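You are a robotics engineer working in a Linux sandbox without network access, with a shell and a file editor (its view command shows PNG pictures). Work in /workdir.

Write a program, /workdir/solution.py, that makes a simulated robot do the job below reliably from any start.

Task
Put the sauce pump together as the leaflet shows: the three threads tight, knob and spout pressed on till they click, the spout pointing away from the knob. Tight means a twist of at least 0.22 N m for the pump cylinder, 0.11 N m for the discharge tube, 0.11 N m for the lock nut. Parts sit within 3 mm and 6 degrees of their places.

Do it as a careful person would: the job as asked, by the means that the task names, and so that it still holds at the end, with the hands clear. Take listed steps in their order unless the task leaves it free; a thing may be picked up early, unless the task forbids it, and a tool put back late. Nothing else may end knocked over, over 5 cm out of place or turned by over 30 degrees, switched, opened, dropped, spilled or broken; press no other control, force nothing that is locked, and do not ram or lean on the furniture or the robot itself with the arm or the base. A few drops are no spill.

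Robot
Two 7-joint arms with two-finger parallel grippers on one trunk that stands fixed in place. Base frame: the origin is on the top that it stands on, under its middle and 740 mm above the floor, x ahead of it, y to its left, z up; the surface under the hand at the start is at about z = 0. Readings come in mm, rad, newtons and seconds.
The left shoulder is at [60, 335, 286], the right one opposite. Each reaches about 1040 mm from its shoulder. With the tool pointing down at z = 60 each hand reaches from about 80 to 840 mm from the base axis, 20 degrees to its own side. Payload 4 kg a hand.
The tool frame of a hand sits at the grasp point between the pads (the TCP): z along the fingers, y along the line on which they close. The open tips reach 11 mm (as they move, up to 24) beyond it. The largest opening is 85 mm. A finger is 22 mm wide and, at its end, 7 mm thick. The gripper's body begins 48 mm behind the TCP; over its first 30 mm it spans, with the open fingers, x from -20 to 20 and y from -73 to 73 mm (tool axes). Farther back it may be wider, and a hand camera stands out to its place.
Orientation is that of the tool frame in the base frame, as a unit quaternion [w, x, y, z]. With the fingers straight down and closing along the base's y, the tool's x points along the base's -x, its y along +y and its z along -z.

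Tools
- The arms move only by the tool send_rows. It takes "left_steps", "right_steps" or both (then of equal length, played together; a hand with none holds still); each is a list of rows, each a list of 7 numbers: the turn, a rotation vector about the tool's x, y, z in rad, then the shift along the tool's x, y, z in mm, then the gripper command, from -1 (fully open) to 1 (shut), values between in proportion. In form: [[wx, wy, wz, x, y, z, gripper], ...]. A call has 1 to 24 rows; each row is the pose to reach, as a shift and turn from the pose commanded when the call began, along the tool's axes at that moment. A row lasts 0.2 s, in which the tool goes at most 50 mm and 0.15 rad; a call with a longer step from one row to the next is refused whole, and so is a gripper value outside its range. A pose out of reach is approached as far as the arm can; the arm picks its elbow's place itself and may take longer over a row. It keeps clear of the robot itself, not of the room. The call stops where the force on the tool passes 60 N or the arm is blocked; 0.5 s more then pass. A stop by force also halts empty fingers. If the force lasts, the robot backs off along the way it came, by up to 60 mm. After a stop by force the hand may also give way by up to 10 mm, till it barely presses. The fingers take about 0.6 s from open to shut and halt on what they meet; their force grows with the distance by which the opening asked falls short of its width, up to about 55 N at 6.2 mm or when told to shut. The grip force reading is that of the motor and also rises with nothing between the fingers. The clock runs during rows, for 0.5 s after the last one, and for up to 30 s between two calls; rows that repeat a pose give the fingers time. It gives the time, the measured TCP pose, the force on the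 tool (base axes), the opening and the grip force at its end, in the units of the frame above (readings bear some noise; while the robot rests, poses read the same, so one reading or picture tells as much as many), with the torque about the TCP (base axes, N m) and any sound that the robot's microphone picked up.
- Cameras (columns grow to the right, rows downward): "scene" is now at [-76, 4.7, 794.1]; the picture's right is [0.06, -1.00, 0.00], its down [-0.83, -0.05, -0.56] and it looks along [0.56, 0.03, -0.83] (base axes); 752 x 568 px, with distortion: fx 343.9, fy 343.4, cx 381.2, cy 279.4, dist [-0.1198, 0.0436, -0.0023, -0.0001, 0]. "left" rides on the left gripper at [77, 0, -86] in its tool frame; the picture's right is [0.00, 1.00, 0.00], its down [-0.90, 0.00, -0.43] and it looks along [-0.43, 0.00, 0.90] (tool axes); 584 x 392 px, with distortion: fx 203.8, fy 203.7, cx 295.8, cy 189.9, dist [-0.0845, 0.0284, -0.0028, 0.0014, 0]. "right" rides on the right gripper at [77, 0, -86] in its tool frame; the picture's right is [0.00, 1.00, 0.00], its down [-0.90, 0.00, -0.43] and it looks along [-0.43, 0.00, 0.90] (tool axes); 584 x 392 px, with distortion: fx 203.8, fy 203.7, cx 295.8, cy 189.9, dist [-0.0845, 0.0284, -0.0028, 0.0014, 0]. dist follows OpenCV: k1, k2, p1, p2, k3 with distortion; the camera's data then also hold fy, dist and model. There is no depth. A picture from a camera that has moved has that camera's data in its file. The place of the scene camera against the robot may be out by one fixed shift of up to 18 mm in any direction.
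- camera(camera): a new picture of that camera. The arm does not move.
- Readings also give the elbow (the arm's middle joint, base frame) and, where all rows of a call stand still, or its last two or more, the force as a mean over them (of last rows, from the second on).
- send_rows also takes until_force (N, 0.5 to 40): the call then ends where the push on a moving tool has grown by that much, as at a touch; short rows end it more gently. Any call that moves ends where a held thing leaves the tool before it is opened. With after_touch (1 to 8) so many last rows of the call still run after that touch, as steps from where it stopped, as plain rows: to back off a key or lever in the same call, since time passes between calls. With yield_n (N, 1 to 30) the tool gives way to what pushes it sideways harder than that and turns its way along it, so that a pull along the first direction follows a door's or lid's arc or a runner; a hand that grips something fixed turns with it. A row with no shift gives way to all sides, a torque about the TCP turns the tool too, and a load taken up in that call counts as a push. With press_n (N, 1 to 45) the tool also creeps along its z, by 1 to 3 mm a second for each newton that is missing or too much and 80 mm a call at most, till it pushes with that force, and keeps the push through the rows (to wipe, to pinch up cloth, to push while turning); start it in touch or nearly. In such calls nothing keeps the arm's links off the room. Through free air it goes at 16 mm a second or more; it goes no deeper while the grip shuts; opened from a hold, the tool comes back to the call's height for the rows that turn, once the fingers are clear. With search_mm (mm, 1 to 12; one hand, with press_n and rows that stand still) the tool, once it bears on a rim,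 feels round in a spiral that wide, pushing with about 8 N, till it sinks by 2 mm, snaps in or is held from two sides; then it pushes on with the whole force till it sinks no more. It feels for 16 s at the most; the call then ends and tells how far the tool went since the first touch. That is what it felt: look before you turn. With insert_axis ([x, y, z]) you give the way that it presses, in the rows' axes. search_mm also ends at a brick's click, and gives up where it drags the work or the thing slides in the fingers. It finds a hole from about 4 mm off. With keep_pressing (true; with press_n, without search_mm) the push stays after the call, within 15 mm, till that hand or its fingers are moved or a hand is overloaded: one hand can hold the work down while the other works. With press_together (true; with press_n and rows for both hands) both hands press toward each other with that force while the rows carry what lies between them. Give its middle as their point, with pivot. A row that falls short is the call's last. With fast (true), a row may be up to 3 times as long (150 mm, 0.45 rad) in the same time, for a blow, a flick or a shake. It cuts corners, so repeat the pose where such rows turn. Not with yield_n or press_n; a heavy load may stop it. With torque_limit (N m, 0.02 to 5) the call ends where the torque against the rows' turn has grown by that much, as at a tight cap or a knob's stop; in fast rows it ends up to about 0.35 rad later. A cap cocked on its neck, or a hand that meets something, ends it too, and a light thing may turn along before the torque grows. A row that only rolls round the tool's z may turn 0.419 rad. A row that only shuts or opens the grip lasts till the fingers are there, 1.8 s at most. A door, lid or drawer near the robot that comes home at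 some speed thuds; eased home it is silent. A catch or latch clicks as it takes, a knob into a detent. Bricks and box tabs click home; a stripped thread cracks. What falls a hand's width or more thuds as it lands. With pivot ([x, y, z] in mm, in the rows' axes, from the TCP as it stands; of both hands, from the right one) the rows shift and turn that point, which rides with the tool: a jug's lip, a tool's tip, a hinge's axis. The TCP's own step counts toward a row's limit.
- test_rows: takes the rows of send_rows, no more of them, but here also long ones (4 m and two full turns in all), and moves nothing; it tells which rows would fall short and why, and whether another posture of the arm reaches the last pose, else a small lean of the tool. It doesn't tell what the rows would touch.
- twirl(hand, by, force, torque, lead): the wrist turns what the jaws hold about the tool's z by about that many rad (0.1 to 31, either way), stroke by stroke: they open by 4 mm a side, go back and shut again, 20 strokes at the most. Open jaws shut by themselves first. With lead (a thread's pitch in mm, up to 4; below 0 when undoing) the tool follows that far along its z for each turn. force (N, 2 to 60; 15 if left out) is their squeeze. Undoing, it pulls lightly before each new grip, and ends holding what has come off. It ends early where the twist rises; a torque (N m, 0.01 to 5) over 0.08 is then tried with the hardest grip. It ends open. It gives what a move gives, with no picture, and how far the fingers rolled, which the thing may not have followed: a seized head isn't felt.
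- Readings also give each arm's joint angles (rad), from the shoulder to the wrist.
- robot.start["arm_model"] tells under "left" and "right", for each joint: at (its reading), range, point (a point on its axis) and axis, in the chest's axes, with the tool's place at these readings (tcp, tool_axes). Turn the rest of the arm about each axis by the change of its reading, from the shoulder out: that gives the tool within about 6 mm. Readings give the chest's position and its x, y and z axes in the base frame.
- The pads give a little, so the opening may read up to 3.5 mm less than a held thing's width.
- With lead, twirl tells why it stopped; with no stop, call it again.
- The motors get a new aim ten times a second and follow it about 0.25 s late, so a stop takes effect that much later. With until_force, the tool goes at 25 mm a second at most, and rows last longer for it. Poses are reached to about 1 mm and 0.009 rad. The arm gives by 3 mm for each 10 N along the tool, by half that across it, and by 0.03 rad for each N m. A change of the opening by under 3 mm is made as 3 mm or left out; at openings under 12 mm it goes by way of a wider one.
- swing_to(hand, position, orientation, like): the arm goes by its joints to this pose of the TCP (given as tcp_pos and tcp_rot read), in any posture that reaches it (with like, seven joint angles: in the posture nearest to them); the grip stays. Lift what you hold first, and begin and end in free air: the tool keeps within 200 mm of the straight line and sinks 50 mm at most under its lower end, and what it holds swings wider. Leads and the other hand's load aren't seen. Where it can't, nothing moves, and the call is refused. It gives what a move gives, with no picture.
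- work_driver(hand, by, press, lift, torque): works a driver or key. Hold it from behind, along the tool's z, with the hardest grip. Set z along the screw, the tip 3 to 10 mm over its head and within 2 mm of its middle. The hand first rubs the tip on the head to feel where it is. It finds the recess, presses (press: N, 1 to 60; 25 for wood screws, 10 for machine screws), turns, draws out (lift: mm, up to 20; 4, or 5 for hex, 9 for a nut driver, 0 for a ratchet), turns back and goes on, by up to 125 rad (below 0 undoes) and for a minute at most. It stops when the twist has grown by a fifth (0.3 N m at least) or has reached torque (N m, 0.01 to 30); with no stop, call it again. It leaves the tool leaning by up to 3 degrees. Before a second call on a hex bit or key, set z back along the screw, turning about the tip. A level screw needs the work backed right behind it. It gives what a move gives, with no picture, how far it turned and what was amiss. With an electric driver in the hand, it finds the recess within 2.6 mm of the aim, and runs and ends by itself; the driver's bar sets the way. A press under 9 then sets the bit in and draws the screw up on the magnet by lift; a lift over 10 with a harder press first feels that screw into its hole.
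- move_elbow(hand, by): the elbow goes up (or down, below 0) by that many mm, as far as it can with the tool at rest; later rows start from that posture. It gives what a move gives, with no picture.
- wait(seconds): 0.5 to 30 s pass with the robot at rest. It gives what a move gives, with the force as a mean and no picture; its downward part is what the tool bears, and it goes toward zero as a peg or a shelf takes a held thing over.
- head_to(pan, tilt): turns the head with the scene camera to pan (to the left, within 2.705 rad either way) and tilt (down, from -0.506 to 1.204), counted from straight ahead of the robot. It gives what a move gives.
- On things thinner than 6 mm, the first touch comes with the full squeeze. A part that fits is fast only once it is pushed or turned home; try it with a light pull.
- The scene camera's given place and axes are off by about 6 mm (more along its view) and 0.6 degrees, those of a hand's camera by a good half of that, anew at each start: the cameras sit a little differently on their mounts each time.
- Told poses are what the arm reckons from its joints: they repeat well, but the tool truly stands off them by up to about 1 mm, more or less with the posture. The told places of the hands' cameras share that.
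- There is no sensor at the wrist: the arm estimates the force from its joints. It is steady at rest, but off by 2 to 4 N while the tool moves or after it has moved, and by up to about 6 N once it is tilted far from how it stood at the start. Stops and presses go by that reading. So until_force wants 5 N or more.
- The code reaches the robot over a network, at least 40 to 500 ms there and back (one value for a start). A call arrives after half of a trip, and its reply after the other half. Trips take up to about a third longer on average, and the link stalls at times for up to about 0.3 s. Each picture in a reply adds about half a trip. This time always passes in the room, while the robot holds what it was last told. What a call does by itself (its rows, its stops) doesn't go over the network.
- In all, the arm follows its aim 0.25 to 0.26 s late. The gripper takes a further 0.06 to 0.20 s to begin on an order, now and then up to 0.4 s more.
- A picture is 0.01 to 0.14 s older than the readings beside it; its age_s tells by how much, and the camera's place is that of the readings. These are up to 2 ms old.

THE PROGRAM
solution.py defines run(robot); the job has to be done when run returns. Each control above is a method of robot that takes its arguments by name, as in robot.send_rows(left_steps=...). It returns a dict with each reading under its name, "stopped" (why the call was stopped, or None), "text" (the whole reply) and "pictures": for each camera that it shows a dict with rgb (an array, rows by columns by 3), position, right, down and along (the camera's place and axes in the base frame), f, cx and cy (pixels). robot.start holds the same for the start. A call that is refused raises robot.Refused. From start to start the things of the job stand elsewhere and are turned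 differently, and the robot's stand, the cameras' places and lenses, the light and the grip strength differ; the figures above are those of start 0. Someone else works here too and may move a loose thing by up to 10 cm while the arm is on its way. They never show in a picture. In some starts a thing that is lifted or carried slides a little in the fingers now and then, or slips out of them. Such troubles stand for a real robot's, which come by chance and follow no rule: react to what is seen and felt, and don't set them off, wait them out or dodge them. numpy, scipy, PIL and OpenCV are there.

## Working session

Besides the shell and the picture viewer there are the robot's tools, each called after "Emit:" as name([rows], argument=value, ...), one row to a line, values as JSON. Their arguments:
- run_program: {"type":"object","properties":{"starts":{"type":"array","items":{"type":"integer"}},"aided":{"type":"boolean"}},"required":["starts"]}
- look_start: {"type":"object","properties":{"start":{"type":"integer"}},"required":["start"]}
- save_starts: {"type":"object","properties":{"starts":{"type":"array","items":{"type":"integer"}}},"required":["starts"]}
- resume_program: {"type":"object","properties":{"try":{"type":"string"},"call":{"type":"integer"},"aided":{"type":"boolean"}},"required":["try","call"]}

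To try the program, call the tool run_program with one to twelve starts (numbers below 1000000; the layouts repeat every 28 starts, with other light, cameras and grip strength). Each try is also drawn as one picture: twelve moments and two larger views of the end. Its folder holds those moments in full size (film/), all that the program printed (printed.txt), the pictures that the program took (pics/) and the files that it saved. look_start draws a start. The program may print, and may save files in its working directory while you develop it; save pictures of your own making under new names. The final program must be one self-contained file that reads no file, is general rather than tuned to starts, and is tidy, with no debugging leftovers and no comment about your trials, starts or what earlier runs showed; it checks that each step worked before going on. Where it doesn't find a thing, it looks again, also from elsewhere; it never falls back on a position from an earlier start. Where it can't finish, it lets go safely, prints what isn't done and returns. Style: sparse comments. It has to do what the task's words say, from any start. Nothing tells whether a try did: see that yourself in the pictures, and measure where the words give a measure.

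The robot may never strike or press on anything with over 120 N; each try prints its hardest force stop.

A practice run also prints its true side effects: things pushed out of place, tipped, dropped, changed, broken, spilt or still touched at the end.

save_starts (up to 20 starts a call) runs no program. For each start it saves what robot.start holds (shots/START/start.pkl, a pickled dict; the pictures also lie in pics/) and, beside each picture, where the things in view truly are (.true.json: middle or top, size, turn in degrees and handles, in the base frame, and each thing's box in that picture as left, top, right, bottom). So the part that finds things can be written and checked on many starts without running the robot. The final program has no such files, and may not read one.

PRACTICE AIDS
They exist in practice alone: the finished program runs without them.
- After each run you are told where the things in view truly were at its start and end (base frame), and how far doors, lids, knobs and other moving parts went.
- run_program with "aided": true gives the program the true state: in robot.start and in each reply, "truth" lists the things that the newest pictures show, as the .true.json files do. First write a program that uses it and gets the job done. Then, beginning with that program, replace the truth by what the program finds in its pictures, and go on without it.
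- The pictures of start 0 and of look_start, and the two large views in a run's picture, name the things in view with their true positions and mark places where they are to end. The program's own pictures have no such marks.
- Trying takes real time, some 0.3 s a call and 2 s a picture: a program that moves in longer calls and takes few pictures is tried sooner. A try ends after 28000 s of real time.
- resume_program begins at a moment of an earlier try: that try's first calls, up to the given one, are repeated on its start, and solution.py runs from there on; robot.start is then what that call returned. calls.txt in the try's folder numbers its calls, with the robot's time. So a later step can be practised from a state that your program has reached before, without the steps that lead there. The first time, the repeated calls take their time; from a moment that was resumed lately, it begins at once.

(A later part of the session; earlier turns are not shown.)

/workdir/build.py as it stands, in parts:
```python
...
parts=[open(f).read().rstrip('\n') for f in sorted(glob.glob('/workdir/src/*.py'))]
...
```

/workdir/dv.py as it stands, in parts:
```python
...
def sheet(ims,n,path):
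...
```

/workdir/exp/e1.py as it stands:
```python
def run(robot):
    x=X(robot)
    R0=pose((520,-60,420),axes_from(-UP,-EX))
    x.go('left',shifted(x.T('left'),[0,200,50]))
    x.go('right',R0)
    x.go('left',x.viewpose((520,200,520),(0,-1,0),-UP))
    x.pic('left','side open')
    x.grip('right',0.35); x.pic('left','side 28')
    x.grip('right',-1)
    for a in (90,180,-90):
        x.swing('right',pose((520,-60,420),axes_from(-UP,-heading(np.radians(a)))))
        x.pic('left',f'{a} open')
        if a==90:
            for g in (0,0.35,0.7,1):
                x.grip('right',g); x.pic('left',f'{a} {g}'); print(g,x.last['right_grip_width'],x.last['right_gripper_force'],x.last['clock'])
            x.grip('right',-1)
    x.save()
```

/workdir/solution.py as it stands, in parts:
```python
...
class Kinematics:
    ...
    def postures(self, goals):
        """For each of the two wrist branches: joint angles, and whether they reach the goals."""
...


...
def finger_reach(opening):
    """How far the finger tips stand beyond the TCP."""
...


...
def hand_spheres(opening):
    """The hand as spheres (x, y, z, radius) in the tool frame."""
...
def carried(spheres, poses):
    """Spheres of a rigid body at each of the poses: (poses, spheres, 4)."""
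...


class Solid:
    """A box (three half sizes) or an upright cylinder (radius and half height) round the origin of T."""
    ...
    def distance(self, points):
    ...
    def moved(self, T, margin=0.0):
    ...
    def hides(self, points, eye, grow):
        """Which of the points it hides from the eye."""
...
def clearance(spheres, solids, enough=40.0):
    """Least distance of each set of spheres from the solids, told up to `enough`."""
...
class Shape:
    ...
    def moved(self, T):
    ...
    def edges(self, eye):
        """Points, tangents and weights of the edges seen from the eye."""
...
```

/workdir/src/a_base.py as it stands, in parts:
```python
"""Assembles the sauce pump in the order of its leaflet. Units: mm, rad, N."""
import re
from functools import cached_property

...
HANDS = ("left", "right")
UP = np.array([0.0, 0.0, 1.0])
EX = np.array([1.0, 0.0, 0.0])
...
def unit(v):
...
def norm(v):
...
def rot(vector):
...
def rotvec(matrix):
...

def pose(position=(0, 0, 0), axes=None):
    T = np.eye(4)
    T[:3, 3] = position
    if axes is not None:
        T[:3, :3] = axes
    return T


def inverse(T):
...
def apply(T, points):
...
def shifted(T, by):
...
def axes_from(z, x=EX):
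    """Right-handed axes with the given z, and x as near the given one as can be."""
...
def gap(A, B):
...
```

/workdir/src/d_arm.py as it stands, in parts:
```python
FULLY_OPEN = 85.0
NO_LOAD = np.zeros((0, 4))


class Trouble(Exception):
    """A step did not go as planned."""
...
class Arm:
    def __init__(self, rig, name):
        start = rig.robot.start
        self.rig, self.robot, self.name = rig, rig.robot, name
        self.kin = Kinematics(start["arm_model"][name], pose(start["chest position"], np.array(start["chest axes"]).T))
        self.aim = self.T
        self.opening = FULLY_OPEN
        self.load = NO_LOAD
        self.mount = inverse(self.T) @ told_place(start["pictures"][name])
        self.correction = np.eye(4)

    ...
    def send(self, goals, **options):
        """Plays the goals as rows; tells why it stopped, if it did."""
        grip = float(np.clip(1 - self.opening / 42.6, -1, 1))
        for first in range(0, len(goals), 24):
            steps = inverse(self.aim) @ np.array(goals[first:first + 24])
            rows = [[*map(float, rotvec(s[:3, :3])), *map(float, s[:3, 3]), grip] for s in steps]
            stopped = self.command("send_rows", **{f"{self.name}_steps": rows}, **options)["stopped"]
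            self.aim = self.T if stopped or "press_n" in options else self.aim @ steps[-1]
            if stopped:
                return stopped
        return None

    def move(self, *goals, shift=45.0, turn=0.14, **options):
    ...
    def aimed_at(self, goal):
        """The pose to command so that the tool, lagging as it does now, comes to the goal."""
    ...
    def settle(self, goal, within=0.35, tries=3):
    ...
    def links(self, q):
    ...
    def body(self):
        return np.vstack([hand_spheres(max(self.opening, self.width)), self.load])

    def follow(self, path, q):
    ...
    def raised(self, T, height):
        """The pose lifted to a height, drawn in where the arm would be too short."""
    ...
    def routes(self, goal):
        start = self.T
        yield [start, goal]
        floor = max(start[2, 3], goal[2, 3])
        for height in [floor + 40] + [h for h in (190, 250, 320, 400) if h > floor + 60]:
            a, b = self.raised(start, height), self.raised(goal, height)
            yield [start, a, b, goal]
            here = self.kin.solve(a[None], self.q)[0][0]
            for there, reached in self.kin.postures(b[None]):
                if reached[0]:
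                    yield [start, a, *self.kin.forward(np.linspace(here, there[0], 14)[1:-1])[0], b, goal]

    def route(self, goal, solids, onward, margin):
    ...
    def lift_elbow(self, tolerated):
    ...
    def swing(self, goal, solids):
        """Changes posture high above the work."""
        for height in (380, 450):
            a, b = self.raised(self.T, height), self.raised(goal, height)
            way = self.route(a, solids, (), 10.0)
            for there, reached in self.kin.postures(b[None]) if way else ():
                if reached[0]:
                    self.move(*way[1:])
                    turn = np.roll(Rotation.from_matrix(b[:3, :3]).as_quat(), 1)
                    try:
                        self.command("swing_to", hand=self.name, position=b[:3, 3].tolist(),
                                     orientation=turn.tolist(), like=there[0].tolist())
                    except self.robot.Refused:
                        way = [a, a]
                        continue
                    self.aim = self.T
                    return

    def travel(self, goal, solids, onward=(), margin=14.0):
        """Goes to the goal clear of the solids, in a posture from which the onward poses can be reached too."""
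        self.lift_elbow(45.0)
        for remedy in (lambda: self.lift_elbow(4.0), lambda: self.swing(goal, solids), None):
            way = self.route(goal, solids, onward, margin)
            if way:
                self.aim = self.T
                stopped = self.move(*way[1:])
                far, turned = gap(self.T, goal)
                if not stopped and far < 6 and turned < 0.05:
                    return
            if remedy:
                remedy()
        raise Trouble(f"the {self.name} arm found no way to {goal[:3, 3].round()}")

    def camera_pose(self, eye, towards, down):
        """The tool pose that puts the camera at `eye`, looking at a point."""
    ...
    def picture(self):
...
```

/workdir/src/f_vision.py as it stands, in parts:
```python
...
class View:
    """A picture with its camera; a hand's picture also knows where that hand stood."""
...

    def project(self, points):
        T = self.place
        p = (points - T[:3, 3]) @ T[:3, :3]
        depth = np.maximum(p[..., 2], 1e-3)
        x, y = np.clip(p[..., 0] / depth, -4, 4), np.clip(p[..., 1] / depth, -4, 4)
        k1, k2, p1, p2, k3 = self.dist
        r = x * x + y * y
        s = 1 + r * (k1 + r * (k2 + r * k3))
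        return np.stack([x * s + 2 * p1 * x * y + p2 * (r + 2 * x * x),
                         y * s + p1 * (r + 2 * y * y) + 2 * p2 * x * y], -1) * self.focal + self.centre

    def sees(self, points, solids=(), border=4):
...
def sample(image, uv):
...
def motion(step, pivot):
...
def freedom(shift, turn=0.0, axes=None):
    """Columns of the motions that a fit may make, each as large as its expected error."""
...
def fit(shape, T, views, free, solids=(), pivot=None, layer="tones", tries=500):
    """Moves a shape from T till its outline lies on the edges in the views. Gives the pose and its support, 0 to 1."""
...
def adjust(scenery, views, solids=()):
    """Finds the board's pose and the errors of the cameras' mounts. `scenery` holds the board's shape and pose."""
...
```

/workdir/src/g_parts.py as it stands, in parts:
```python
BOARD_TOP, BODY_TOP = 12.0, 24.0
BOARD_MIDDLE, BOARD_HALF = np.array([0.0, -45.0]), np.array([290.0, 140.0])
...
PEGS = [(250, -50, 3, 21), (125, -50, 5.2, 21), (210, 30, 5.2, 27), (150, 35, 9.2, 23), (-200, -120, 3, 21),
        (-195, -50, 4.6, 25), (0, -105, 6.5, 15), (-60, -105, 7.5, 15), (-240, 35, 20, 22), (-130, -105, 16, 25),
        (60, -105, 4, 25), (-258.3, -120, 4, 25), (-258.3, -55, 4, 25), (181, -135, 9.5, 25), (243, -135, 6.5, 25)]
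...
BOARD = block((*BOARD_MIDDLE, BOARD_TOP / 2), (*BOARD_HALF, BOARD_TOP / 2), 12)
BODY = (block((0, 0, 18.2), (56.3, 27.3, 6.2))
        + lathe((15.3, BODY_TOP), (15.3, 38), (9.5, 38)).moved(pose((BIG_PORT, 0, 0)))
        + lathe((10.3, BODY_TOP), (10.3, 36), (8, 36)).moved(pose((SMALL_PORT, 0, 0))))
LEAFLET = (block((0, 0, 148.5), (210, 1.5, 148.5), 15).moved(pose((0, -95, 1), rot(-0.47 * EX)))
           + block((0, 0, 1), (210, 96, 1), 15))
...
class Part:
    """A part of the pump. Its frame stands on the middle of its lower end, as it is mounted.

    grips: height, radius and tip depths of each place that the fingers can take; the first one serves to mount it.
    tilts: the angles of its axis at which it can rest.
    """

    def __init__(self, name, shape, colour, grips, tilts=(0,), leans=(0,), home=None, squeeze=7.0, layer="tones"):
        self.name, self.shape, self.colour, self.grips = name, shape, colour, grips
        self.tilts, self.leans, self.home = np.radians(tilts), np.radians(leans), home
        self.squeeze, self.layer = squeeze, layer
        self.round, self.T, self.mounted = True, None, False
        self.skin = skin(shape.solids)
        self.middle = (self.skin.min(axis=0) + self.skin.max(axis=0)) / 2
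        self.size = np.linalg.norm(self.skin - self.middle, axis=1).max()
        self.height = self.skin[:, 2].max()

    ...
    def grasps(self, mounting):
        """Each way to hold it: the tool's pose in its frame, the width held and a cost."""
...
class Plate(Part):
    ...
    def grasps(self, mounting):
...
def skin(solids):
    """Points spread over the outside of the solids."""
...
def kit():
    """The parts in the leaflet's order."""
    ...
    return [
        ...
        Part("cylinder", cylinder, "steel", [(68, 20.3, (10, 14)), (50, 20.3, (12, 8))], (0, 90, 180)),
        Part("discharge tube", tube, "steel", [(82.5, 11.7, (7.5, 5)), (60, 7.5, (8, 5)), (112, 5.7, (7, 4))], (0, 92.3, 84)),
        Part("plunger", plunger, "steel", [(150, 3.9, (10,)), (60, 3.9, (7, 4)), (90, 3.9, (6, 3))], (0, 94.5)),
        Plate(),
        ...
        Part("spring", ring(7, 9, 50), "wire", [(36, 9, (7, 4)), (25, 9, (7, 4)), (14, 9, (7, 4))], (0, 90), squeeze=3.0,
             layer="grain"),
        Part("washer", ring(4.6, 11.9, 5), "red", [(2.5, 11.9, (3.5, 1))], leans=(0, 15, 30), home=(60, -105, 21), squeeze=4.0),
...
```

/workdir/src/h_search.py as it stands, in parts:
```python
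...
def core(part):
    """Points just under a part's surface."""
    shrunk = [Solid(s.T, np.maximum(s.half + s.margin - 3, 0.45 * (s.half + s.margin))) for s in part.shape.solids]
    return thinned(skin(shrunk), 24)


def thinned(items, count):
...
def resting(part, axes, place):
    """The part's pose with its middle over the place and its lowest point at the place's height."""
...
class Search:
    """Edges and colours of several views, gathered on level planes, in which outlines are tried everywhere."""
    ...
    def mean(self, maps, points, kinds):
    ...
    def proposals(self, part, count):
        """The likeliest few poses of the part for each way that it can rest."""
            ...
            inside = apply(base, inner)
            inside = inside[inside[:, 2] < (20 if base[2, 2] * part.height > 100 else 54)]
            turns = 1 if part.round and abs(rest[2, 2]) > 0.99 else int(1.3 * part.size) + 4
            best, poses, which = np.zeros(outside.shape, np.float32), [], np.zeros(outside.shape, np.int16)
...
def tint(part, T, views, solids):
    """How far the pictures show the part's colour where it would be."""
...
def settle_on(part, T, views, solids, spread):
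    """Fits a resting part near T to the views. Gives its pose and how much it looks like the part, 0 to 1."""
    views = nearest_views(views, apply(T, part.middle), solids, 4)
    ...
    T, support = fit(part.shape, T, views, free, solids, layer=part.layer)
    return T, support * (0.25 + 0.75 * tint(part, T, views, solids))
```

View /workdir/v/a.png

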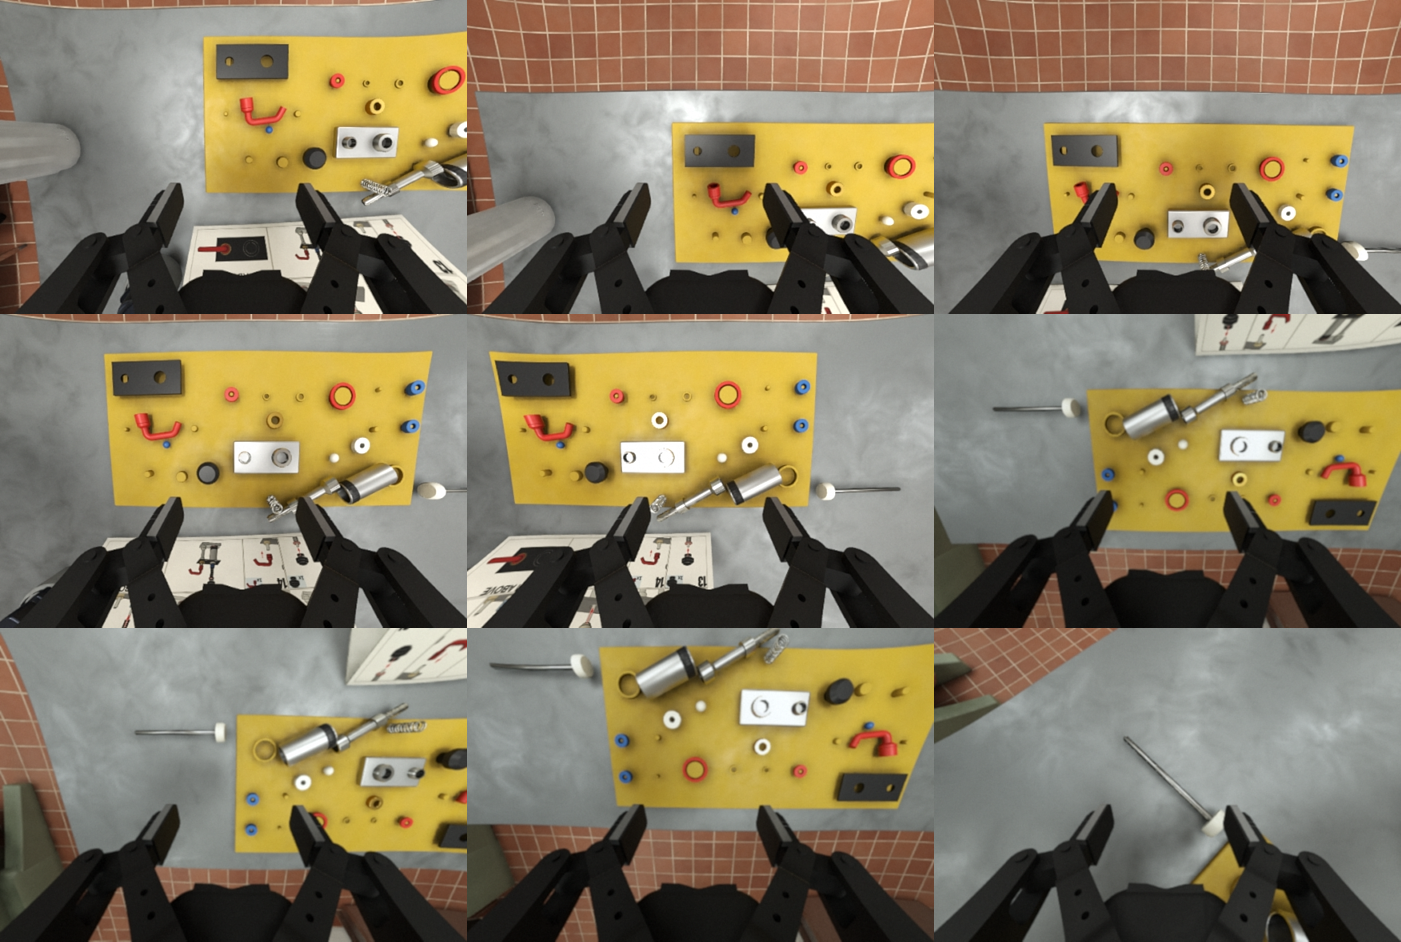

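```bash
cd /workdir && python3 - <<'EOF'
p=open('src/g_parts.py').read()
p=p.replace('''    tilts: the angles of its axis at which it can rest.
    """

    def __init__(self, name, shape, colour, grips, tilts=(0,), leans=(0,), home=None, squeeze=7.0, layer="tones"):
''','''    tilts: the angles of its axis at which it can rest. leans: those of the hand when it is mounted.
    usual: how well it matches a picture of itself. marked: which of its solids bear the colour.
    """

    def __init__(self, name, shape, colour, grips, tilts=(0,), leans=(0,), home=None, squeeze=7.0, layer="tones",
                 usual=0.6, marked=slice(None)):
''').replace("self.squeeze, self.layer = squeeze, layer","self.squeeze, self.layer, self.usual, self.marked = squeeze, layer, usual, marked")
p=p.replace('(0, 92.3, 84)),','(0, 92.3, 84),\n             usual=0.42),')
p=p.replace('Part("plunger", plunger, "steel", [(150, 3.9, (10,)), (60, 3.9, (7, 4)), (90, 3.9, (6, 3))], (0, 94.5)),','Part("plunger", plunger, "white", [(150, 3.9, (10,)), (60, 3.9, (7, 4)), (90, 3.9, (6, 3))], (0, 94.5),\n             usual=0.4, marked=slice(1)),')
p=p.replace('layer="grain"),','layer="grain", usual=0.38),')
open('src/g_parts.py','w').write(p)
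s=open('src/h_search.py').read()
s=s.replace("""0.45 * (s.half + s.margin))) for s in part.shape.solids]""","""0.45 * (s.half + s.margin)))
              for s in part.shape.solids[part.marked]]""")
s=s.replace("""            inside = inside[inside[:, 2] < (20 if base[2, 2] * part.height > 100 else 54)]
""","""            inside = inside[inside[:, 2] < 54]
""")
s=s.replace("Gives its pose and how much it looks like the part, 0 to 1.","Gives its pose and its likeness, about 1 for the real thing.")
s=s.replace("return T, support * (0.25 + 0.75 * tint(part, T, views, solids))","return T, support * (0.25 + 0.75 * tint(part, T, views, solids)) / part.usual")
s+='''

def polish(part, found, views, solids, tries):
    """Tries the fit again from turned poses, for a part that leans on something."""
    rng = np.random.default_rng(2)
    for _ in range(tries):
        T = found[0]
        start = motion(np.r_[0, 0, 0, rng.normal(size=3) * min(0.4, 9 / part.size)], apply(T, part.middle)) @ T
        found = max(found, settle_on(part, start, views, solids, 3.5), key=lambda f: f[1])
    return found


def find_board(view):
    """The board's rough pose, from its colour; it may be the wrong way round."""
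    grid = np.stack(np.meshgrid(np.arange(0, 1100, 3.0), np.arange(-600, 600, 3.0), [BOARD_TOP]), -1)[:, :, 0]
    hue, depth, light = np.moveaxis(cv2.cvtColor(sample(view.rgb, view.project(grid)), cv2.COLOR_RGB2HSV), 2, 0)
    mask = cv2.morphologyEx(np.uint8((hue > 15) & (hue < 38) & (depth > 120) & (light > 40)), cv2.MORPH_OPEN, np.ones((3, 3)))
    count, labels, stats, _ = cv2.connectedComponentsWithStats(mask)
    if count < 2:
        return None
    centre, size, angle = cv2.minAreaRect(grid[labels == 1 + np.argmax(stats[1:, 4])][:, :2].astype(np.float32))
    if np.abs(np.sort(size)[::-1] - 2 * BOARD_HALF).max() > 45:
        return None
    return pose((*centre, 0), rot(UP * np.radians((angle + 90 * (size[0] < size[1])) % 180))) @ pose((*-BOARD_MIDDLE, 0))


def find_leaflet(view, board, views):
    """The leaflet's pose behind the board, roughly from the scene's view and then from the others."""
    poses = np.array([board @ pose((u, v, 0), rot(UP * yaw)) for u in range(-200, 201, 12) for v in range(220, 340, 8)
                      for yaw in np.arange(-0.4, 0.41, 0.04)], np.float32)
    points, tangents, _ = LEAFLET.edges(apply(inverse(board @ pose((0, 270, 0))), view.eye))
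    keep = thinned(np.arange(len(points)), 70)
    tones, scores = cv2.GaussianBlur(view.tones[..., 0], (0, 0), 1.5), []
    for batch in np.array_split(poses, 20):
        uv, ahead = (view.project(p @ batch[:, :3, :3].transpose(0, 2, 1) + batch[:, None, :3, 3])
                     for p in (points[keep], points[keep] + tangents[keep]))
        across = 2.5 * unit(ahead - uv)[..., ::-1] * (1, -1)
        scores.append(np.minimum(np.abs(sample(tones, uv + across) - sample(tones, uv - across)), 0.15).mean(axis=1))
    rough = poses[np.argsort(-np.concatenate(scores))[:24:4]].astype(float)
    return max((fit(LEAFLET, T, views, freedom((18, 14, 0), (0, 0, 0.03))) for T in rough), key=lambda f: f[1])
'''
open('src/h_search.py','w').write(s)
v=open('src/f_vision.py').read()
v=v.replace('''    def project(self, points):''','''    def in_hand(self):
        """The same view in the frame of its tool."""
        view, back = copy.copy(self), inverse(self.tool)
        view.told, view.error, view.blinds = self.arm.mount, np.eye(4), [s.moved(back) for s in self.blinds]
        return view

    def project(self, points):''')
open('src/f_vision.py','w').write(v)
a=open('src/a_base.py').read().replace("import re\n","import copy\nimport re\n"); open('src/a_base.py','w').write(a)
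d=open('src/d_arm.py').read()
d=d.replace('''        self.load = NO_LOAD
''','''        self.part, self.held, self.trail = None, None, []
''').replace("NO_LOAD = np.zeros((0, 4))\n","")
d=d.replace('''        return np.vstack([hand_spheres(max(self.opening, self.width)), self.load])
''','''        """The hand and what it holds, as spheres."""
        load = apply(self.held, self.part.skin) if self.part else np.zeros((0, 3))
        return np.vstack([hand_spheres(max(self.opening, self.width)), np.pad(load, ((0, 0), (0, 1)))])

    def effort(self, goals, solids):
        """How awkward each goal is for the arm; infinite where it is out of reach."""
        costs = np.full(len(goals), np.inf)
        for flipped, (q, reached) in enumerate(self.kin.postures(goals) if len(goals) else ()):
            margin = np.maximum(self.kin.margin(q), 0.01)
            fine = reached & (margin > 0.1) & (clearance(self.links(q), solids) > 12)
            cost = 2.0 * flipped + 0.12 * np.abs(q - self.q).max(axis=1) + 0.25 / margin
            costs = np.minimum(costs, np.where(fine, cost, np.inf))
        return costs
''')
d=d.replace('''        for remedy in (lambda: self.lift_elbow(4.0), lambda: self.swing(goal, solids), None):
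            way = self.route(goal, solids, onward, margin)
            if way:
                self.aim = self.T
''','''        for remedy in (lambda: self.lift_elbow(4.0), lambda: self.swing(goal, solids), lambda: self.back_out(solids),
                       lambda: self.swing(goal, solids), None):
            way = self.route(goal, solids, onward, margin)
            if way:
                self.aim, self.trail = self.T, (self.trail + way[:-1])[-30:]
''')
d=d.replace('''    def travel(self''','''    def back_out(self, solids):
        """Returns to a high pose that the arm has passed before."""
        for T in [T for T in reversed(self.trail) if T[2, 3] > self.T[2, 3] + 30][:6]:
            way = self.route(T, solids, (), 6.0)
            if way:
                self.move(*way[1:])
                return

    def travel(self''')
d=d.replace('''            yield [start, a, b, goal]
''','''            yield [start, a, b, goal]
            out, back = (T @ pose((0, 0, -70)) for T in (start, goal))
            yield [start, out, self.raised(out, height), self.raised(back, height), back, goal]
''')
open('src/d_arm.py','w').write(d)
EOF
cat > src/i_bench.py <<'EOF'
TABLE = Solid(pose((500, 0, -50)), (2000, 2000, 50))
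POSTS = [Solid(pose((60, y, 150)), (60, 190)) for y in (-335, 335)] + [Solid(pose((-60, 0, 400)), (70, 50, 450))]
TOOL_DOWN = axes_from(-UP, -EX)
PARKING = {"left": pose((300, 450, 350), TOOL_DOWN), "right": pose((420, -520, 380), TOOL_DOWN)}
SURVEY = {"right": [(-150, 50, 305, 0.25), (-320, 50, 305, 0.25), (-320, -90, 305, 0.25), (-150, -90, 305, 0.25)],
          "left": [(60, 60, 400, -0.15), (220, 0, 305, 0.1), (220, -150, 305, 0.1), (40, -150, 305, 0.1),
                   (40, 60, 305, 0.0), (-130, 0, 305, 0.1)]}
ALIKE = 0.55


class Bench:
    """The robot, and what it knows of the things before it."""

    def __init__(self, robot):
        self.robot, self.state, self.heard = robot, robot.start, []
        self.arms = {name: Arm(self, name) for name in HANDS}
        self.parts = {part.name: part for part in kit()}
        self.board, self.fixtures, self.mistaken = None, [], []

    def surfaces(self):
        return [TABLE, BOARD.solids[0].moved(self.board)]

    def things(self, *without):
        return self.fixtures + [solid for part in self.parts.values() if part.T is not None and part not in without
                                for solid in part.solids()]

    def solids(self, *without):
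        return self.surfaces() + self.things(*without)

    def loose(self):
        held = [arm.part for arm in self.arms.values()]
        return [part for part in self.parts.values() if not part.mounted and part not in held]

    def make_way(self, arm, solids=None):
        """Parks the other arm."""
        for other in self.arms.values():
            if other is not arm and gap(other.T, PARKING[other.name])[0] > 30:
                other.travel(PARKING[other.name], solids or self.solids())

    def unknown_room(self):
        """Where things may be, as long as they haven't been seen."""
        return [TABLE, *POSTS, Solid(self.board @ pose((0, -40, 90)), (420, 200, 85)),
                Solid(self.board @ pose((0, 330, 135)), (380, 115, 135))]

    def view_from_above(self, arm, place, lean, solids):
        """A picture from a place over the board, or from as near to it as the arm gets."""
        eye, down = apply(self.board, place), self.board[:3, 1] * (1 if arm.name == "left" else -1)
        inward = unit((arm.kin.points[1] - eye) * (1, 1, 0))
        poses = np.array([arm.camera_pose(eye + back * inward, eye + back * inward - UP + lean * d, d)
                          for back in range(0, 181, 30) for d in (rot(UP * turn) @ down for turn in (0, 0.8, -0.8))])
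        costs = arm.effort(poses, solids) + 0.2 * np.arange(len(poses))
        costs[clearance(carried(arm.body(), poses), solids) < 8] = np.inf
        for k in [k for k in np.argsort(costs) if np.isfinite(costs[k])][:3]:
            try:
                arm.travel(poses[k], solids)
                return [arm.picture()]
            except Trouble:
                continue
        return []

    def survey(self, solids, aside=0.0):
        views = []
        for name, places in SURVEY.items():
            arm = self.arms[name]
            self.make_way(arm, solids)
            arm.grip(FULLY_OPEN)
            for u, v, z, lean in places:
                views += self.view_from_above(arm, (u + aside, v + aside, z), lean, solids)
        return views

    def scene(self):
        return View(self.robot.camera(camera="scene")["pictures"]["scene"])

    def get_bearings(self):
        """Finds the board, the leaflet and the parts, and learns how the cameras sit on the hands."""
        for arm in self.arms.values():
            arm.move(shifted(arm.T, UP * max(1.0, 360 - arm.T[2, 3])))
        for arm in self.arms.values():
            arm.travel(PARKING[arm.name], [Solid(pose((500, 0, 0)), (2000, 2000, 280))])
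        overview = self.scene()
        self.board = find_board(overview)
        for tilt in (1.15, 0.8):
            if self.board is None:
                self.robot.head_to(pan=0.0, tilt=tilt)
                overview = self.scene()
                self.board = find_board(overview)
        if self.board is None:
            raise Trouble("the board is not to be seen")
        views = self.survey(self.unknown_room())
        homed = [part for part in self.parts.values() if part.home]
        scenery = sum((part.shape.moved(pose(part.home)) for part in homed), BOARD + BODY)
        turned = self.board @ pose((*2 * BOARD_MIDDLE, 0), rot(UP * np.pi))
        self.board, _ = max((fit(scenery, T, views, freedom((16, 16, 0), (0, 0, 0.02))) for T in (self.board, turned)),
                            key=lambda f: f[1])
        self.board, support = adjust((scenery, self.board), views)
        if support < 0.3:
            raise Trouble("the board does not look as it should")
        leaflet, support = find_leaflet(overview, self.board, views)
        stand = LEAFLET.solids + [Solid(pose((0, 40, 80)), (170, 55, 80))]
        self.fixtures = POSTS + [s.moved(self.board) for s in BODY.solids] + [
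            Solid(self.board @ pose((u, v, top / 2)), (radius, top / 2)) for u, v, radius, top in PEGS] + (
            [s.moved(leaflet, 2.0) for s in stand] if support > 0.2 else self.unknown_room()[-1:])
        for part in homed:
            T, likeness = settle_on(part, self.board @ pose(part.home), views, POSTS, 1.0)
            part.T = T if likeness > ALIKE else None
        self.search(views, (-540, -290), (480, 250))
        for arm in reversed(self.arms.values()):
            self.make_way(arm)
            views += self.study(arm, self.over_body(arm), self.board[:3, 3] + 30 * UP)
        self.board, _ = adjust((scenery, self.board), views, self.things(*homed)[len(self.fixtures):])

    def over_body(self, arm):
        poses = np.array([self.board @ pose(UP * z, rot(UP * turn) @ TOOL_DOWN)
                          for z in (100, 150, 220) for turn in np.arange(0, 6.2, np.pi / 4)])
        costs = arm.effort(poses, self.solids()) + poses[:, 2, 3] / 50
        costs[clearance(carried(arm.body(), poses), self.solids()) < 15] = np.inf
        return poses[np.argmin(costs)]

    def search(self, views, low, high):
        """Looks for all missing parts within a rectangle on the board's axes."""
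        missing = [part for part in self.loose() if part.T is None]
        known = self.things()
        maps = Search(views, self.board, known, low, high)
        finds = [(*settle_on(part, T, views, known, 3.5), part) for part in missing for T in maps.proposals(part, 4)]
        for T, likeness, part in sorted(finds, key=lambda f: -f[1]):
            centre = apply(T, part.middle)
            if part.T is not None or likeness < 0.4 or any(p is part and norm(c - centre) < 8 for p, c in self.mistaken):
                continue
            if likeness < 0.9:
                T, likeness = polish(part, (T, likeness), views, known, 8)
            if likeness > ALIKE and not self.occupied(part, T):
                part.T = T

    def occupied(self, part, T):
        points = apply(T, thinned(skin([Solid(s.T, 0.5 * s.half) for s in part.shape.solids]), 60))
        inside = [solid.distance(points) < 1 for solid in self.things(part)]
        return np.any(inside, axis=0).mean() > 0.15

    def search_around(self, views, point, reach=150):
        middle = apply(inverse(self.board), point)[:2]
        self.search(views, middle - reach, middle + reach)

    def locate(self, part, near=None):
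        """Makes sure that the part's place is known, looking again and from elsewhere if need be."""
        if part.T is None and near is not None:
            arm = min(self.arms.values(), key=lambda a: norm(a.kin.points[1] - near))
            self.make_way(arm)
            arm.grip(FULLY_OPEN)
            u, v, _ = apply(inverse(self.board), near)
            views = [view for du, dv in ((-70, 0), (70, 0), (0, -70))
                     for view in self.view_from_above(arm, (u + du, min(v, 90) + dv, 310), 0.1, self.solids())]
            self.search_around(views, near, 240)
        for aside in (0.0, -50.0):
            if part.T is None:
                views = self.survey(self.solids(), aside)
                self.recheck(views)
                self.search(views, (-620, -330), (560, 330))
                self.mistaken = []
        if part.T is None:
            raise Trouble(f"the {part.name} is not to be found")

    def recheck(self, views, *without):
        """Forgets the places of loose parts that are plainly no longer there. Gives those places."""
        gone = []
        for part in self.loose():
            if part.T is not None and part not in without:
                others, points = self.things(part), apply(part.T, core(part))
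                clear = [v for v in views if norm(v.eye - part.centre) < 380 and v.sees(points, others, 25).mean() > 0.8]
                if clear and settle_on(part, part.T, clear, others, 2.0)[1] < 0.4:
                    gone.append(part.centre)
                    part.T = None
        return gone

    def study(self, arm, T, point, onward=(), aside=0.0):
        """Two pictures of a point: one with the tool turned about it, and one from near T."""
        solids, views = self.solids(), []
        for turns, beyond in (((1.57, -1.57, 1.1, -1.1, 0.6, -0.6), ()), ((0.0,), onward)):
            choices = [(turn, lift, share) for turn in turns for lift in (0, 25, 60, 110) for share in (1, 0)]
            poses = np.array([motion(np.r_[0, 0, lift, 0, 0, turn], point) @ T @ pose(-EX * aside * share)
                              for turn, lift, share in choices])
            costs = arm.effort(poses, solids) + [1.2 * abs(abs(turn) - 1.57) + lift / 50 - share for turn, lift, share in choices]
            room = clearance(carried(arm.body(), poses), solids)
            costs += np.where(room > min(8.0, room.max() - 1), 0, np.inf)
            eyes = (poses @ arm.mount)[:, :3, 3]
            costs += [3 * any(s.hides(point[None], eye, 0)[0] and s.distance(point) > 1 for s in solids) for eye in eyes]
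            for k in [k for k in np.argsort(costs) if np.isfinite(costs[k])][:2]:
                try:
                    arm.travel(poses[k], solids, beyond)
                except Trouble:
                    continue
                views.append(arm.picture())
                break
        return views
EOF
cat > src/j_handling.py <<'EOF'
SLACK = 12.0
SPINS = np.arange(16) * np.pi / 8


class Handler(Bench):
    """Picks parts up, turns them the right way up and puts them down."""

    def chances(self, arm, part, T, ways):
        """For the part at T, per way of holding it: the cost and the part's pose, spun about its axis if it is round."""
        up = T[2, :3]
        spins = np.array([T @ pose(axes=rot(UP * (a + np.arctan2(up[1], up[0])))) for a in SPINS] if part.round else [T])
        tools = spins[None] @ np.array([way[0] for way in ways])[:, None]
        costs = np.where((tools[..., 2, 2] < 0.03) & (np.abs(tools[..., 2, 1]) < 0.75), 0.0, np.inf)
        costs += 1.5 * np.abs(tools[..., 2, 1]) + 0.8 * (1 + tools[..., 2, 2]) ** 2
        things, own, widths = self.things(part), part.solids(T), np.array([way[1] for way in ways])
        for width in set(widths):
            shut, wide = hand_spheres(width), hand_spheres(min(FULLY_OPEN, width + SLACK))
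            for spheres, back, solids, least in ((shut, 0, self.surfaces(), 1.0), (shut, 0, own, -0.6), (shut, 0, things, 1.0),
                                                 (wide, 0, self.surfaces(), 1.0), (wide, 0, things, 1.0),
                                                 (wide, 25, things + own, 2.0), (wide, 50, things + own, 3.0)):
                live = np.isfinite(costs) & (widths == width)[:, None]
                room = clearance(carried(spheres, tools[live] @ pose((0, 0, -back))), solids, 8.0)
                costs[live] += np.where(room < least, np.inf, 0.25 * (8 - room) * (solids is things))
        live = np.isfinite(costs)
        costs[live] += arm.effort(tools[live], self.solids(part))
        return costs.min(axis=1), spins[costs.argmin(axis=1)]

    def plan(self, part, ways, places):
        """The cheapest arm, way, pose of the part now and pose at one of the (pose, cost) places; None if there is none."""
        best = (np.inf, None)
        for arm in self.arms.values():
            first, starts = self.chances(arm, part, part.T, ways)
            first += [way[2] + 2.0 * self.failures.get((part.name, arm.name, way[0].tobytes()), 0) for way in ways]
            first += 0.5 * (gap(arm.T, PARKING[arm.name])[0] < 30)
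            for T, extra in places:
                usable = np.flatnonzero(first + extra < best[0])
                if len(usable):
                    second, ends = self.chances(arm, part, T, [ways[k] for k in usable])
                    total = first[usable] + second + extra
                    k = total.argmin()
                    if total[k] < best[0]:
                        best = (total[k], (arm, ways[usable[k]], starts[usable[k]], ends[k]))
        return best

    def free_spots(self, part, count=3):
        """Places on the board with the most room round them."""
        grid = np.array([(u, v, BOARD_TOP) for u in range(-240, 241, 12) for v in range(-150, 61, 12)], float)
        points = apply(self.board, grid)
        room = np.full(len(grid), 75.0)
        for solid in self.things(part):
            tall = max(solid.T[2, 3] + solid.half[-1] - 40, 0)
            room = np.minimum(room, solid.distance(points + 3 * UP) - min(0.25 * tall, 30))
        worth, spots = room - 0.04 * np.abs(grid[:, 0] - 40) + 0.05 * grid[:, 1], []
        for _ in range(count):
            k = worth.argmax()
            spots.append((points[k], (75 - room[k]) / 30))
            worth[np.linalg.norm(points - points[k], axis=1) < 70] = -np.inf
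        return spots

    def put_down_places(self, part, rests, turns):
        places = [(resting(part, rot(UP * turn) @ rest, spot), cost)
                  for spot, cost in self.free_spots(part) for rest in rests for turn in turns]
        room = clearance(carried(np.pad(part.skin, ((0, 0), (0, 1))), np.array([T for T, _ in places])), self.things(part))
        return [place for place, space in zip(places, room) if space > 6]

    def next_move(self, part, seat):
        """How to take the part: to its seat if that can be done well, else to a spot where it rests better."""
        direct = self.plan(part, part.grasps(True), [(seat, 0.0)])
        if direct[0] < 7.0:
            return direct[1], True
        ways = part.grasps(False)
        if part.round:
            stages = [(part.rests()[:1], [0.0]), ([r for r in part.rests() if abs(r[2, 2]) < 0.4][:1], SPINS[::2])]
        else:
            stages = [(part.rests()[:2], SPINS[::2])]
        for rests, turns in stages:
            places = self.put_down_places(part, rests, turns) if rests else []
            if not part.round or abs(rests[0][2, 2]) < 0.9:
                places = [(T, cost + self.cost_after(part, T, seat)) for T, cost in places]
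            cost, plan = self.plan(part, ways, places)
            if plan and (direct[1] is None or (cost < direct[0] + 4 and not self.moved.get(part.name))):
                return plan, False
        if direct[1] is None:
            raise Trouble(f"no hand can take the {part.name}")
        return direct[1], True

    def cost_after(self, part, T, seat):
        """What the next move would cost with the part put down at T."""
        before, part.T = part.T, T
        if part.round:
            cost = self.plan(part, part.grasps(False), self.put_down_places(part, part.rests()[:1], [0.0])[:1])[0]
        else:
            cost = self.plan(part, part.grasps(True), [(seat, 0.0)])[0]
        part.T = before
        return cost

    def examine(self, part, views):
        """Measures a loose part in close views. Tells whether all is still much as it was thought to be."""
        before, others = part.T, self.things(part)
        found = settle_on(part, before, views, others, 3.0)
        if part.size < 25 and not isinstance(part, Ball) and not part.home or found[1] < 0.7:
            turns = np.arctan2(before[1, 2], before[0, 2]) + SPINS[::4] if part.round else []
            level = apply(before, part.skin)[:, 2].min()
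            rivals = [resting(part, rot(UP * turn) @ rest, np.r_[part.centre[:2], level])
                      for rest in part.rests() for turn in (turns if abs(rest[2, 2]) < 0.99 else turns[:1])]
            for T, likeness in (settle_on(part, T, views, others, 3.0) for T in rivals):
                found = (T, likeness) if likeness > found[1] + 0.06 else found
        if found[1] < 0.8 and not isinstance(part, Ball):
            found = polish(part, found, views, others, 12)
        gone, centre = self.recheck(views, part), part.centre
        part.T = settle_on(part, found[0], views, others, 1.0)[0] if found[1] > ALIKE else None
        if part.T is None:
            self.mistaken.append((part, centre))
            gone.append(centre)
        for point in gone[-1:]:
            self.search_around(views, point)
        self.locate(part, centre)
        far, turned = gap(before @ pose(part.middle), part.T @ pose(part.middle))
        return not gone and far < 5 and turned < 0.15

    def take(self, arm, part, way):
        """Grips the part and lifts it. Tells whether it did, or found things changed first."""
        grip, width, _ = way
        self.make_way(arm)
        arm.grip(FULLY_OPEN if width > 40 else 70.0)
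        tool = part.T @ grip
        views = self.study(arm, tool @ pose((0, 0, -50)), part.centre, [tool, shifted(tool, 30 * UP)])
        if not views:
            raise Trouble(f"the {arm.name} hand can't get at the {part.name}")
        if not self.examine(part, views):
            return False
        tool = part.T @ grip
        sunk = 1.2 - clearance(carried(hand_spheres(width), tool[None]), self.surfaces())[0]
        tool = shifted(tool, UP * max(0.0, sunk))
        arm.opening = min(FULLY_OPEN, width + SLACK)
        arm.travel(tool @ pose((0, 0, -45)), self.solids(), [tool, shifted(tool, 30 * UP)])
        if arm.move(tool, shift=8.0, until_force=12.0):
            arm.move(tool @ pose((0, 0, -50)))
            raise Trouble(f"the fingers met something at the {part.name}")
        arm.settle(tool, 0.6, 2)
        arm.grip(max(0.0, width - part.squeeze))
        held = inverse(arm.T) @ part.T
        held[1, 3] -= apply(held, inverse(grip)[:3, 3] + inverse(grip)[:3, 2] * (finger_reach(width) - 5))[1]
        arm.part, arm.held, arm.gripped, place, part.T = part, held, arm.width, part.centre, None
        if not -5.0 < arm.width - width < 2.5 or (width > part.squeeze + 1 and arm.width < width - part.squeeze - 0.5):
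            self.let_go(arm, place)
            raise Trouble(f"the fingers missed the {part.name}")
        arm.move(shifted(arm.aim, 30 * UP), shift=8.0)
        self.check_grip(arm)
        return True

    def check_grip(self, arm):
        if arm.width < arm.gripped - 1.5:
            raise Trouble(f"the {arm.part.name} slipped from the fingers")

    def let_go(self, arm, place=None):
        """Opens the hand and draws it back."""
        part = arm.part
        part.T, arm.part = arm.T @ arm.held, None
        arm.grip(min(FULLY_OPEN, arm.gripped + SLACK + 2))
        arm.move(arm.aim @ pose((0, 0, -50)), shift=15.0)

    def measure_held(self, arm, views):
        """Finds how the part sits between the fingers."""
        part, views = arm.part, [view.in_hand() for view in views]
        pivot = apply(inverse(arm.held), (0, 0, finger_reach(arm.width) - 7))
        free = freedom((1.2, 0.8, 0.6), (0, 0, 0) if isinstance(part, Ball) else (0.01, 0.025, 0.01))
        arm.held, support = fit(part.shape, arm.held, views, free, pivot=pivot, layer=part.layer)
        return support

    def tool_for(self, arm, T):
        """The tool's pose that brings the held part to T; a round part may be spun about its axis."""
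        return T @ inverse(arm.held)

    def put_down(self, arm, T):
        part, tool = arm.part, self.tool_for(arm, T)
        arm.travel(shifted(tool, 30 * UP), self.solids(), [tool, tool @ pose((0, 0, -50))])
        self.check_grip(arm)
        self.measure_held(arm, [arm.picture()])
        tool = self.tool_for(arm, T)
        arm.move(shifted(tool, 6 * UP), shift=10.0)
        arm.move(arm.aimed_at(shifted(tool, -0.3 * UP)), shift=1.6, until_force=8.0)
        self.let_go(arm)
        part.T = T
        self.moved[part.name] = True

    def fetch(self, part, seat):
        """Gets the part into a hand that can mount it. Gives the arm, and the seat's pose spun to suit that hand."""
        for _ in range(8):
            self.locate(part)
            (arm, way, part.T, end), final = self.next_move(part, seat)
            key = (part.name, arm.name, way[0].tobytes())
            self.failures[key] = self.failures.get(key, 0) + 1
            taken = self.take(arm, part, way)
            self.failures[key] -= 1
            if taken and final:
                return arm, end
            if taken:
                self.put_down(arm, end)
        raise Trouble(f"the {part.name} could not be brought into the hand")
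EOF
sed -i 's/self.board, self.fixtures, self.mistaken = None, \[\], \[\]/self.board, self.fixtures, self.mistaken, self.failures, self.moved = None, [], [], {}, {}/' src/i_bench.py
cat > exp/dev.py <<'EOF'
import pickle,time,os,glob,json,traceback,functools,sys
np.set_printoptions(suppress=True,precision=2,linewidth=200)
LOG=open('log.txt','a',buffering=1)
CALLS=[0]; THUMBS=[]; BENCH=[None]
def log(*a): print(f"[{BENCH[0].state['clock']:.0f}s c{CALLS[0]}]",*a,file=LOG)
class Spy:
    def __init__(s,r): s.r=r; s.start=r.start; s.Refused=r.Refused
    def __getattr__(s,n):
        f=getattr(s.r,n)
        def g(**k):
            CALLS[0]+=1
            try: r=f(**k)
            except s.Refused as e: log('REFUSED',n,e); raise
            if n!='camera':
                extra=[l for l in r['text'].splitlines() if not re.match(r'(clock|left_|right_|chest|head)',l) and l.strip()]
                if extra or n!='send_rows': log('  >',n,{a:b for a,b in k.items() if 'steps' not in a and a not in('position','orientation','like')},' | '.join(extra)[:400])
            return r
        return g
def thumb(view,items,c,text,half=45,solids=()):
    x,y=np.clip(np.int32(view.project(np.array(c,float))),0,[583,391]); x0,y0=x-half,y-half; sc=240/(2*half)
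    im=cv2.copyMakeBorder(view.rgb[...,::-1],300,300,300,300,0)[y0+300:y0+300+2*half,x0+300:x0+300+2*half]
    im=cv2.resize(im,(240,240),interpolation=cv2.INTER_CUBIC)
    for k,(shape,T) in enumerate(items):
        p,_,_=shape.edges(apply(inverse(T),view.eye)); p=apply(T,p)
        for uv in view.project(p[view.sees(p,solids)]) if len(p) else ():
            cv2.circle(im,tuple(np.int32(((uv-(x0,y0)+.5)*sc-.5)*8)),7,((0,255,0),(255,0,255),(255,255,0))[k%3],-1,cv2.LINE_AA,3)
    text=f'{len(THUMBS)} {text}'
    cv2.putText(im,text,(2,13),0,.45,(0,0,0),3); cv2.putText(im,text,(2,13),0,.45,(255,255,255),1)
    os.makedirs('th',exist_ok=True); cv2.imwrite(f'th/{len(THUMBS):03d}.jpg',im); THUMBS.append(text); return len(THUMBS)-1
def half_for(view,part,T): return int(np.clip(1.15*part.size*204/norm(view.eye-apply(T,part.middle))+12,35,150))
def inB(T,p=(0,0,0)): return apply(inverse(BENCH[0].board)@T,p).round(1)
def tilt(T): return round(float(np.degrees(np.arccos(np.clip(T[2,2],-1,1)))),1)
def after(cls,name):
    def deco(h):
        f=getattr(cls,name)
        @functools.wraps(f)
        def g(s,*a,**k):
            t=time.process_time()
            try: r=f(s,*a,**k)
            except Trouble as e: log('  !',name,e); raise
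            h(s,r,time.process_time()-t,*a,**k); return r
        setattr(cls,name,g)
    return deco
@after(Bench,'search')
def _(s,r,t,views,*a): log(f'search {t:.1f}s',len(views),'views; missing',[p.name for p in s.loose() if p.T is None])
@after(Bench,'get_bearings')
def _(s,r,t):
    log(f'bearings {t:.1f}s',s.board[:3,3],[(a.correction[:3,3]) for a in s.arms.values()])
    log('  ',' | '.join(f'{p.name} {inB(p.T,p.middle).round().astype(int)} t{tilt(p.T):.0f}' for p in s.parts.values() if p.T is not None))
@after(Bench,'recheck')
def _(s,r,t,*a):
    if r: log('GONE',[apply(inverse(s.board),c).round() for c in r],[p.name for p in s.loose() if p.T is None])
@after(Handler,'next_move')
def _(s,r,t,part,seat):
    (arm,way,T,end),final=r; G=T@way[0]; E=end@way[0]
    log(f'plan {part.name} {t:.1f}s',arm.name,'final' if final else f'to {inB(end)} t{tilt(end)}','w',way[1],'pitch',round(180-tilt(way[0])),'tool tilt',round(180-tilt(G)),'->',round(180-tilt(E)),'from',inB(T,part.middle),'t',tilt(T))
@after(Handler,'examine')
def _(s,r,t,part,views):
    k=[thumb(v,[(part.shape,part.T)],part.centre,part.name,half_for(v,part,part.T)) for v in views]
    log(f'examine {part.name} {t:.1f}s',r,inB(part.T,part.middle),'t',tilt(part.T),'like %.2f'%settle_on(part,part.T,views,s.things(part),1.)[1],'th',k)
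@after(Handler,'take')
def _(s,r,t,arm,part,way):
    if r: log('taken',part.name,'width %.1f/%.1f now %.1f'%(arm.gripped,way[1],arm.width),'grip',s.state[arm.name+'_gripper_force'])
_mh=Handler.measure_held
def mh(s,arm,views):
    h=arm.held; r=_mh(s,arm,views); p=arm.part; v=views[-1].in_hand()
    k=thumb(v,[(p.shape,arm.held)],apply(arm.held,p.middle),'held '+p.name,half_for(v,p,arm.held))
    log('held',p.name,'%.2f'%r,'d',apply(arm.held,p.middle)-apply(h,p.middle),np.degrees(rotvec(arm.held[:3,:3]@h[:3,:3].T)).round(1),'end',arm.held[:3,3],'th',k); return r
Handler.measure_held=mh
def save(s,tag):
    d={k:v for k,v in s.__dict__.items() if k not in('robot','state')}; r=s.robot
    for a in s.arms.values(): a.robot=a.rig=None
    pickle.dump((d,CALLS[0],s.state['clock']),open(f'ck_{CALLS[0]}.pkl','wb'))
    for a in s.arms.values(): a.robot,a.rig=r,s
    log('=== checkpoint',tag)
def begin(robot,cls):
    r=Spy(robot)
    if 'arm_model' in robot.start and robot.start['clock']==0:
        s=BENCH[0]=cls(r); return s,True
    st=os.getcwd().split('start')[-1]; C=[]
    for f in sorted(glob.glob(f'/workdir/runs/*_start{st}/ck_*.pkl'))[::-1]:
        class U(pickle.Unpickler):
            def find_class(u,m,n): return globals()[n] if n in globals() and not m.startswith(('numpy','builtins','_')) or n in('Arm','Part','Ball','Plate','Spout','Solid','Shape') else super().find_class(m,n)
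        d,c,clock=U(open(f,'rb')).load()
        if abs(clock-robot.start['clock'])<.06: break
    else: raise SystemExit('no checkpoint')
    s=BENCH[0]=cls.__new__(cls); s.__dict__.update(d); s.robot=r; s.state=robot.start; CALLS[0]=c
    for a in s.arms.values(): a.robot,a.rig=r,s
    for p in kit():
        q=s.parts[p.name]; q.__dict__.update({k:v for k,v in p.__dict__.items() if k not in('T','mounted')})
    return s,False
EOF
cat > exp/x1.py <<'EOF'
def run(robot):
    s,fresh=begin(robot,Handler)
    try:
        if fresh: s.get_bearings(); save(s,'bearings')
        for name,u,z,mouth in (('white ball',-24,35.5,38),('blue ball',38,35,36),('seal',-24,26.5,38),('cylinder',-24,38,38)):
            p=s.parts[name]; seat=s.board@pose((u,0,z))
            arm,seat=s.fetch(p,seat)
            tool=s.tool_for(arm,seat)
            top=seat[:3,3]+UP*(mouth-z)
            V=s.study(arm,shifted(tool,UP*(mouth-z+15)),top,[tool],np.hypot(*p.skin[:,:2].T).max()+10)
            s.check_grip(arm); s.measure_held(arm,V)
            B,sup=fit(BODY,s.board,V,freedom((1,1,.5),(0,0,.003)),p.solids(V[-1].tool@arm.held))
            log('body',round(sup,2),inB(B),[thumb(v,[(BODY,B)],top,'body',70) for v in V])
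            seat=shifted(seat,apply(B,(u,0,0))-apply(s.board,(u,0,0))); tool=s.tool_for(arm,seat)
            above=shifted(tool,UP*(mouth-z+4))
            arm.travel(above,s.solids(),[tool]); arm.settle(above); log('settled',arm.T[:3,3]-above[:3,3])
            if name=='cylinder': save(s,'cyl'); break
            st=arm.move(arm.aimed_at(tool),shift=2.5,until_force=8.); log('down',st,arm.T[:3,3]-tool[:3,3],arm.force)
            s.let_go(arm); p.mounted=True; p.T=s.board@pose((u,0,24))
            v=arm.picture(); thumb(v,[(p.shape,p.T)],top,'done',50)
    except Exception: log(traceback.format_exc()); print(traceback.format_exc()[-400:])
EOF
cat > th.py <<'EOF'
import sys,glob,cv2
from dv import sheet
ims=[]
for a in sys.argv[1:]:
    d,*r=a.split(':'); F=sorted(glob.glob(glob.glob(f'runs/*{d}')[-1]+'/th/*.jpg'))
    if r:
        K=[]
        for x in r[0].split(','):
            lo,_,hi=x.partition('-'); K+=list(range(int(lo),int(hi or lo)+1))
        F=[F[k] for k in K if k<len(F)]
    ims+=[cv2.imread(f) for f in F]
sheet(ims,min(6,len(ims)),'v/a.png')
EOF
python3 build.py exp/dev.py exp/x1.py && python3 -c "import ast;ast.parse(open('solution.py').read())"
```

```text
(no output)
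```

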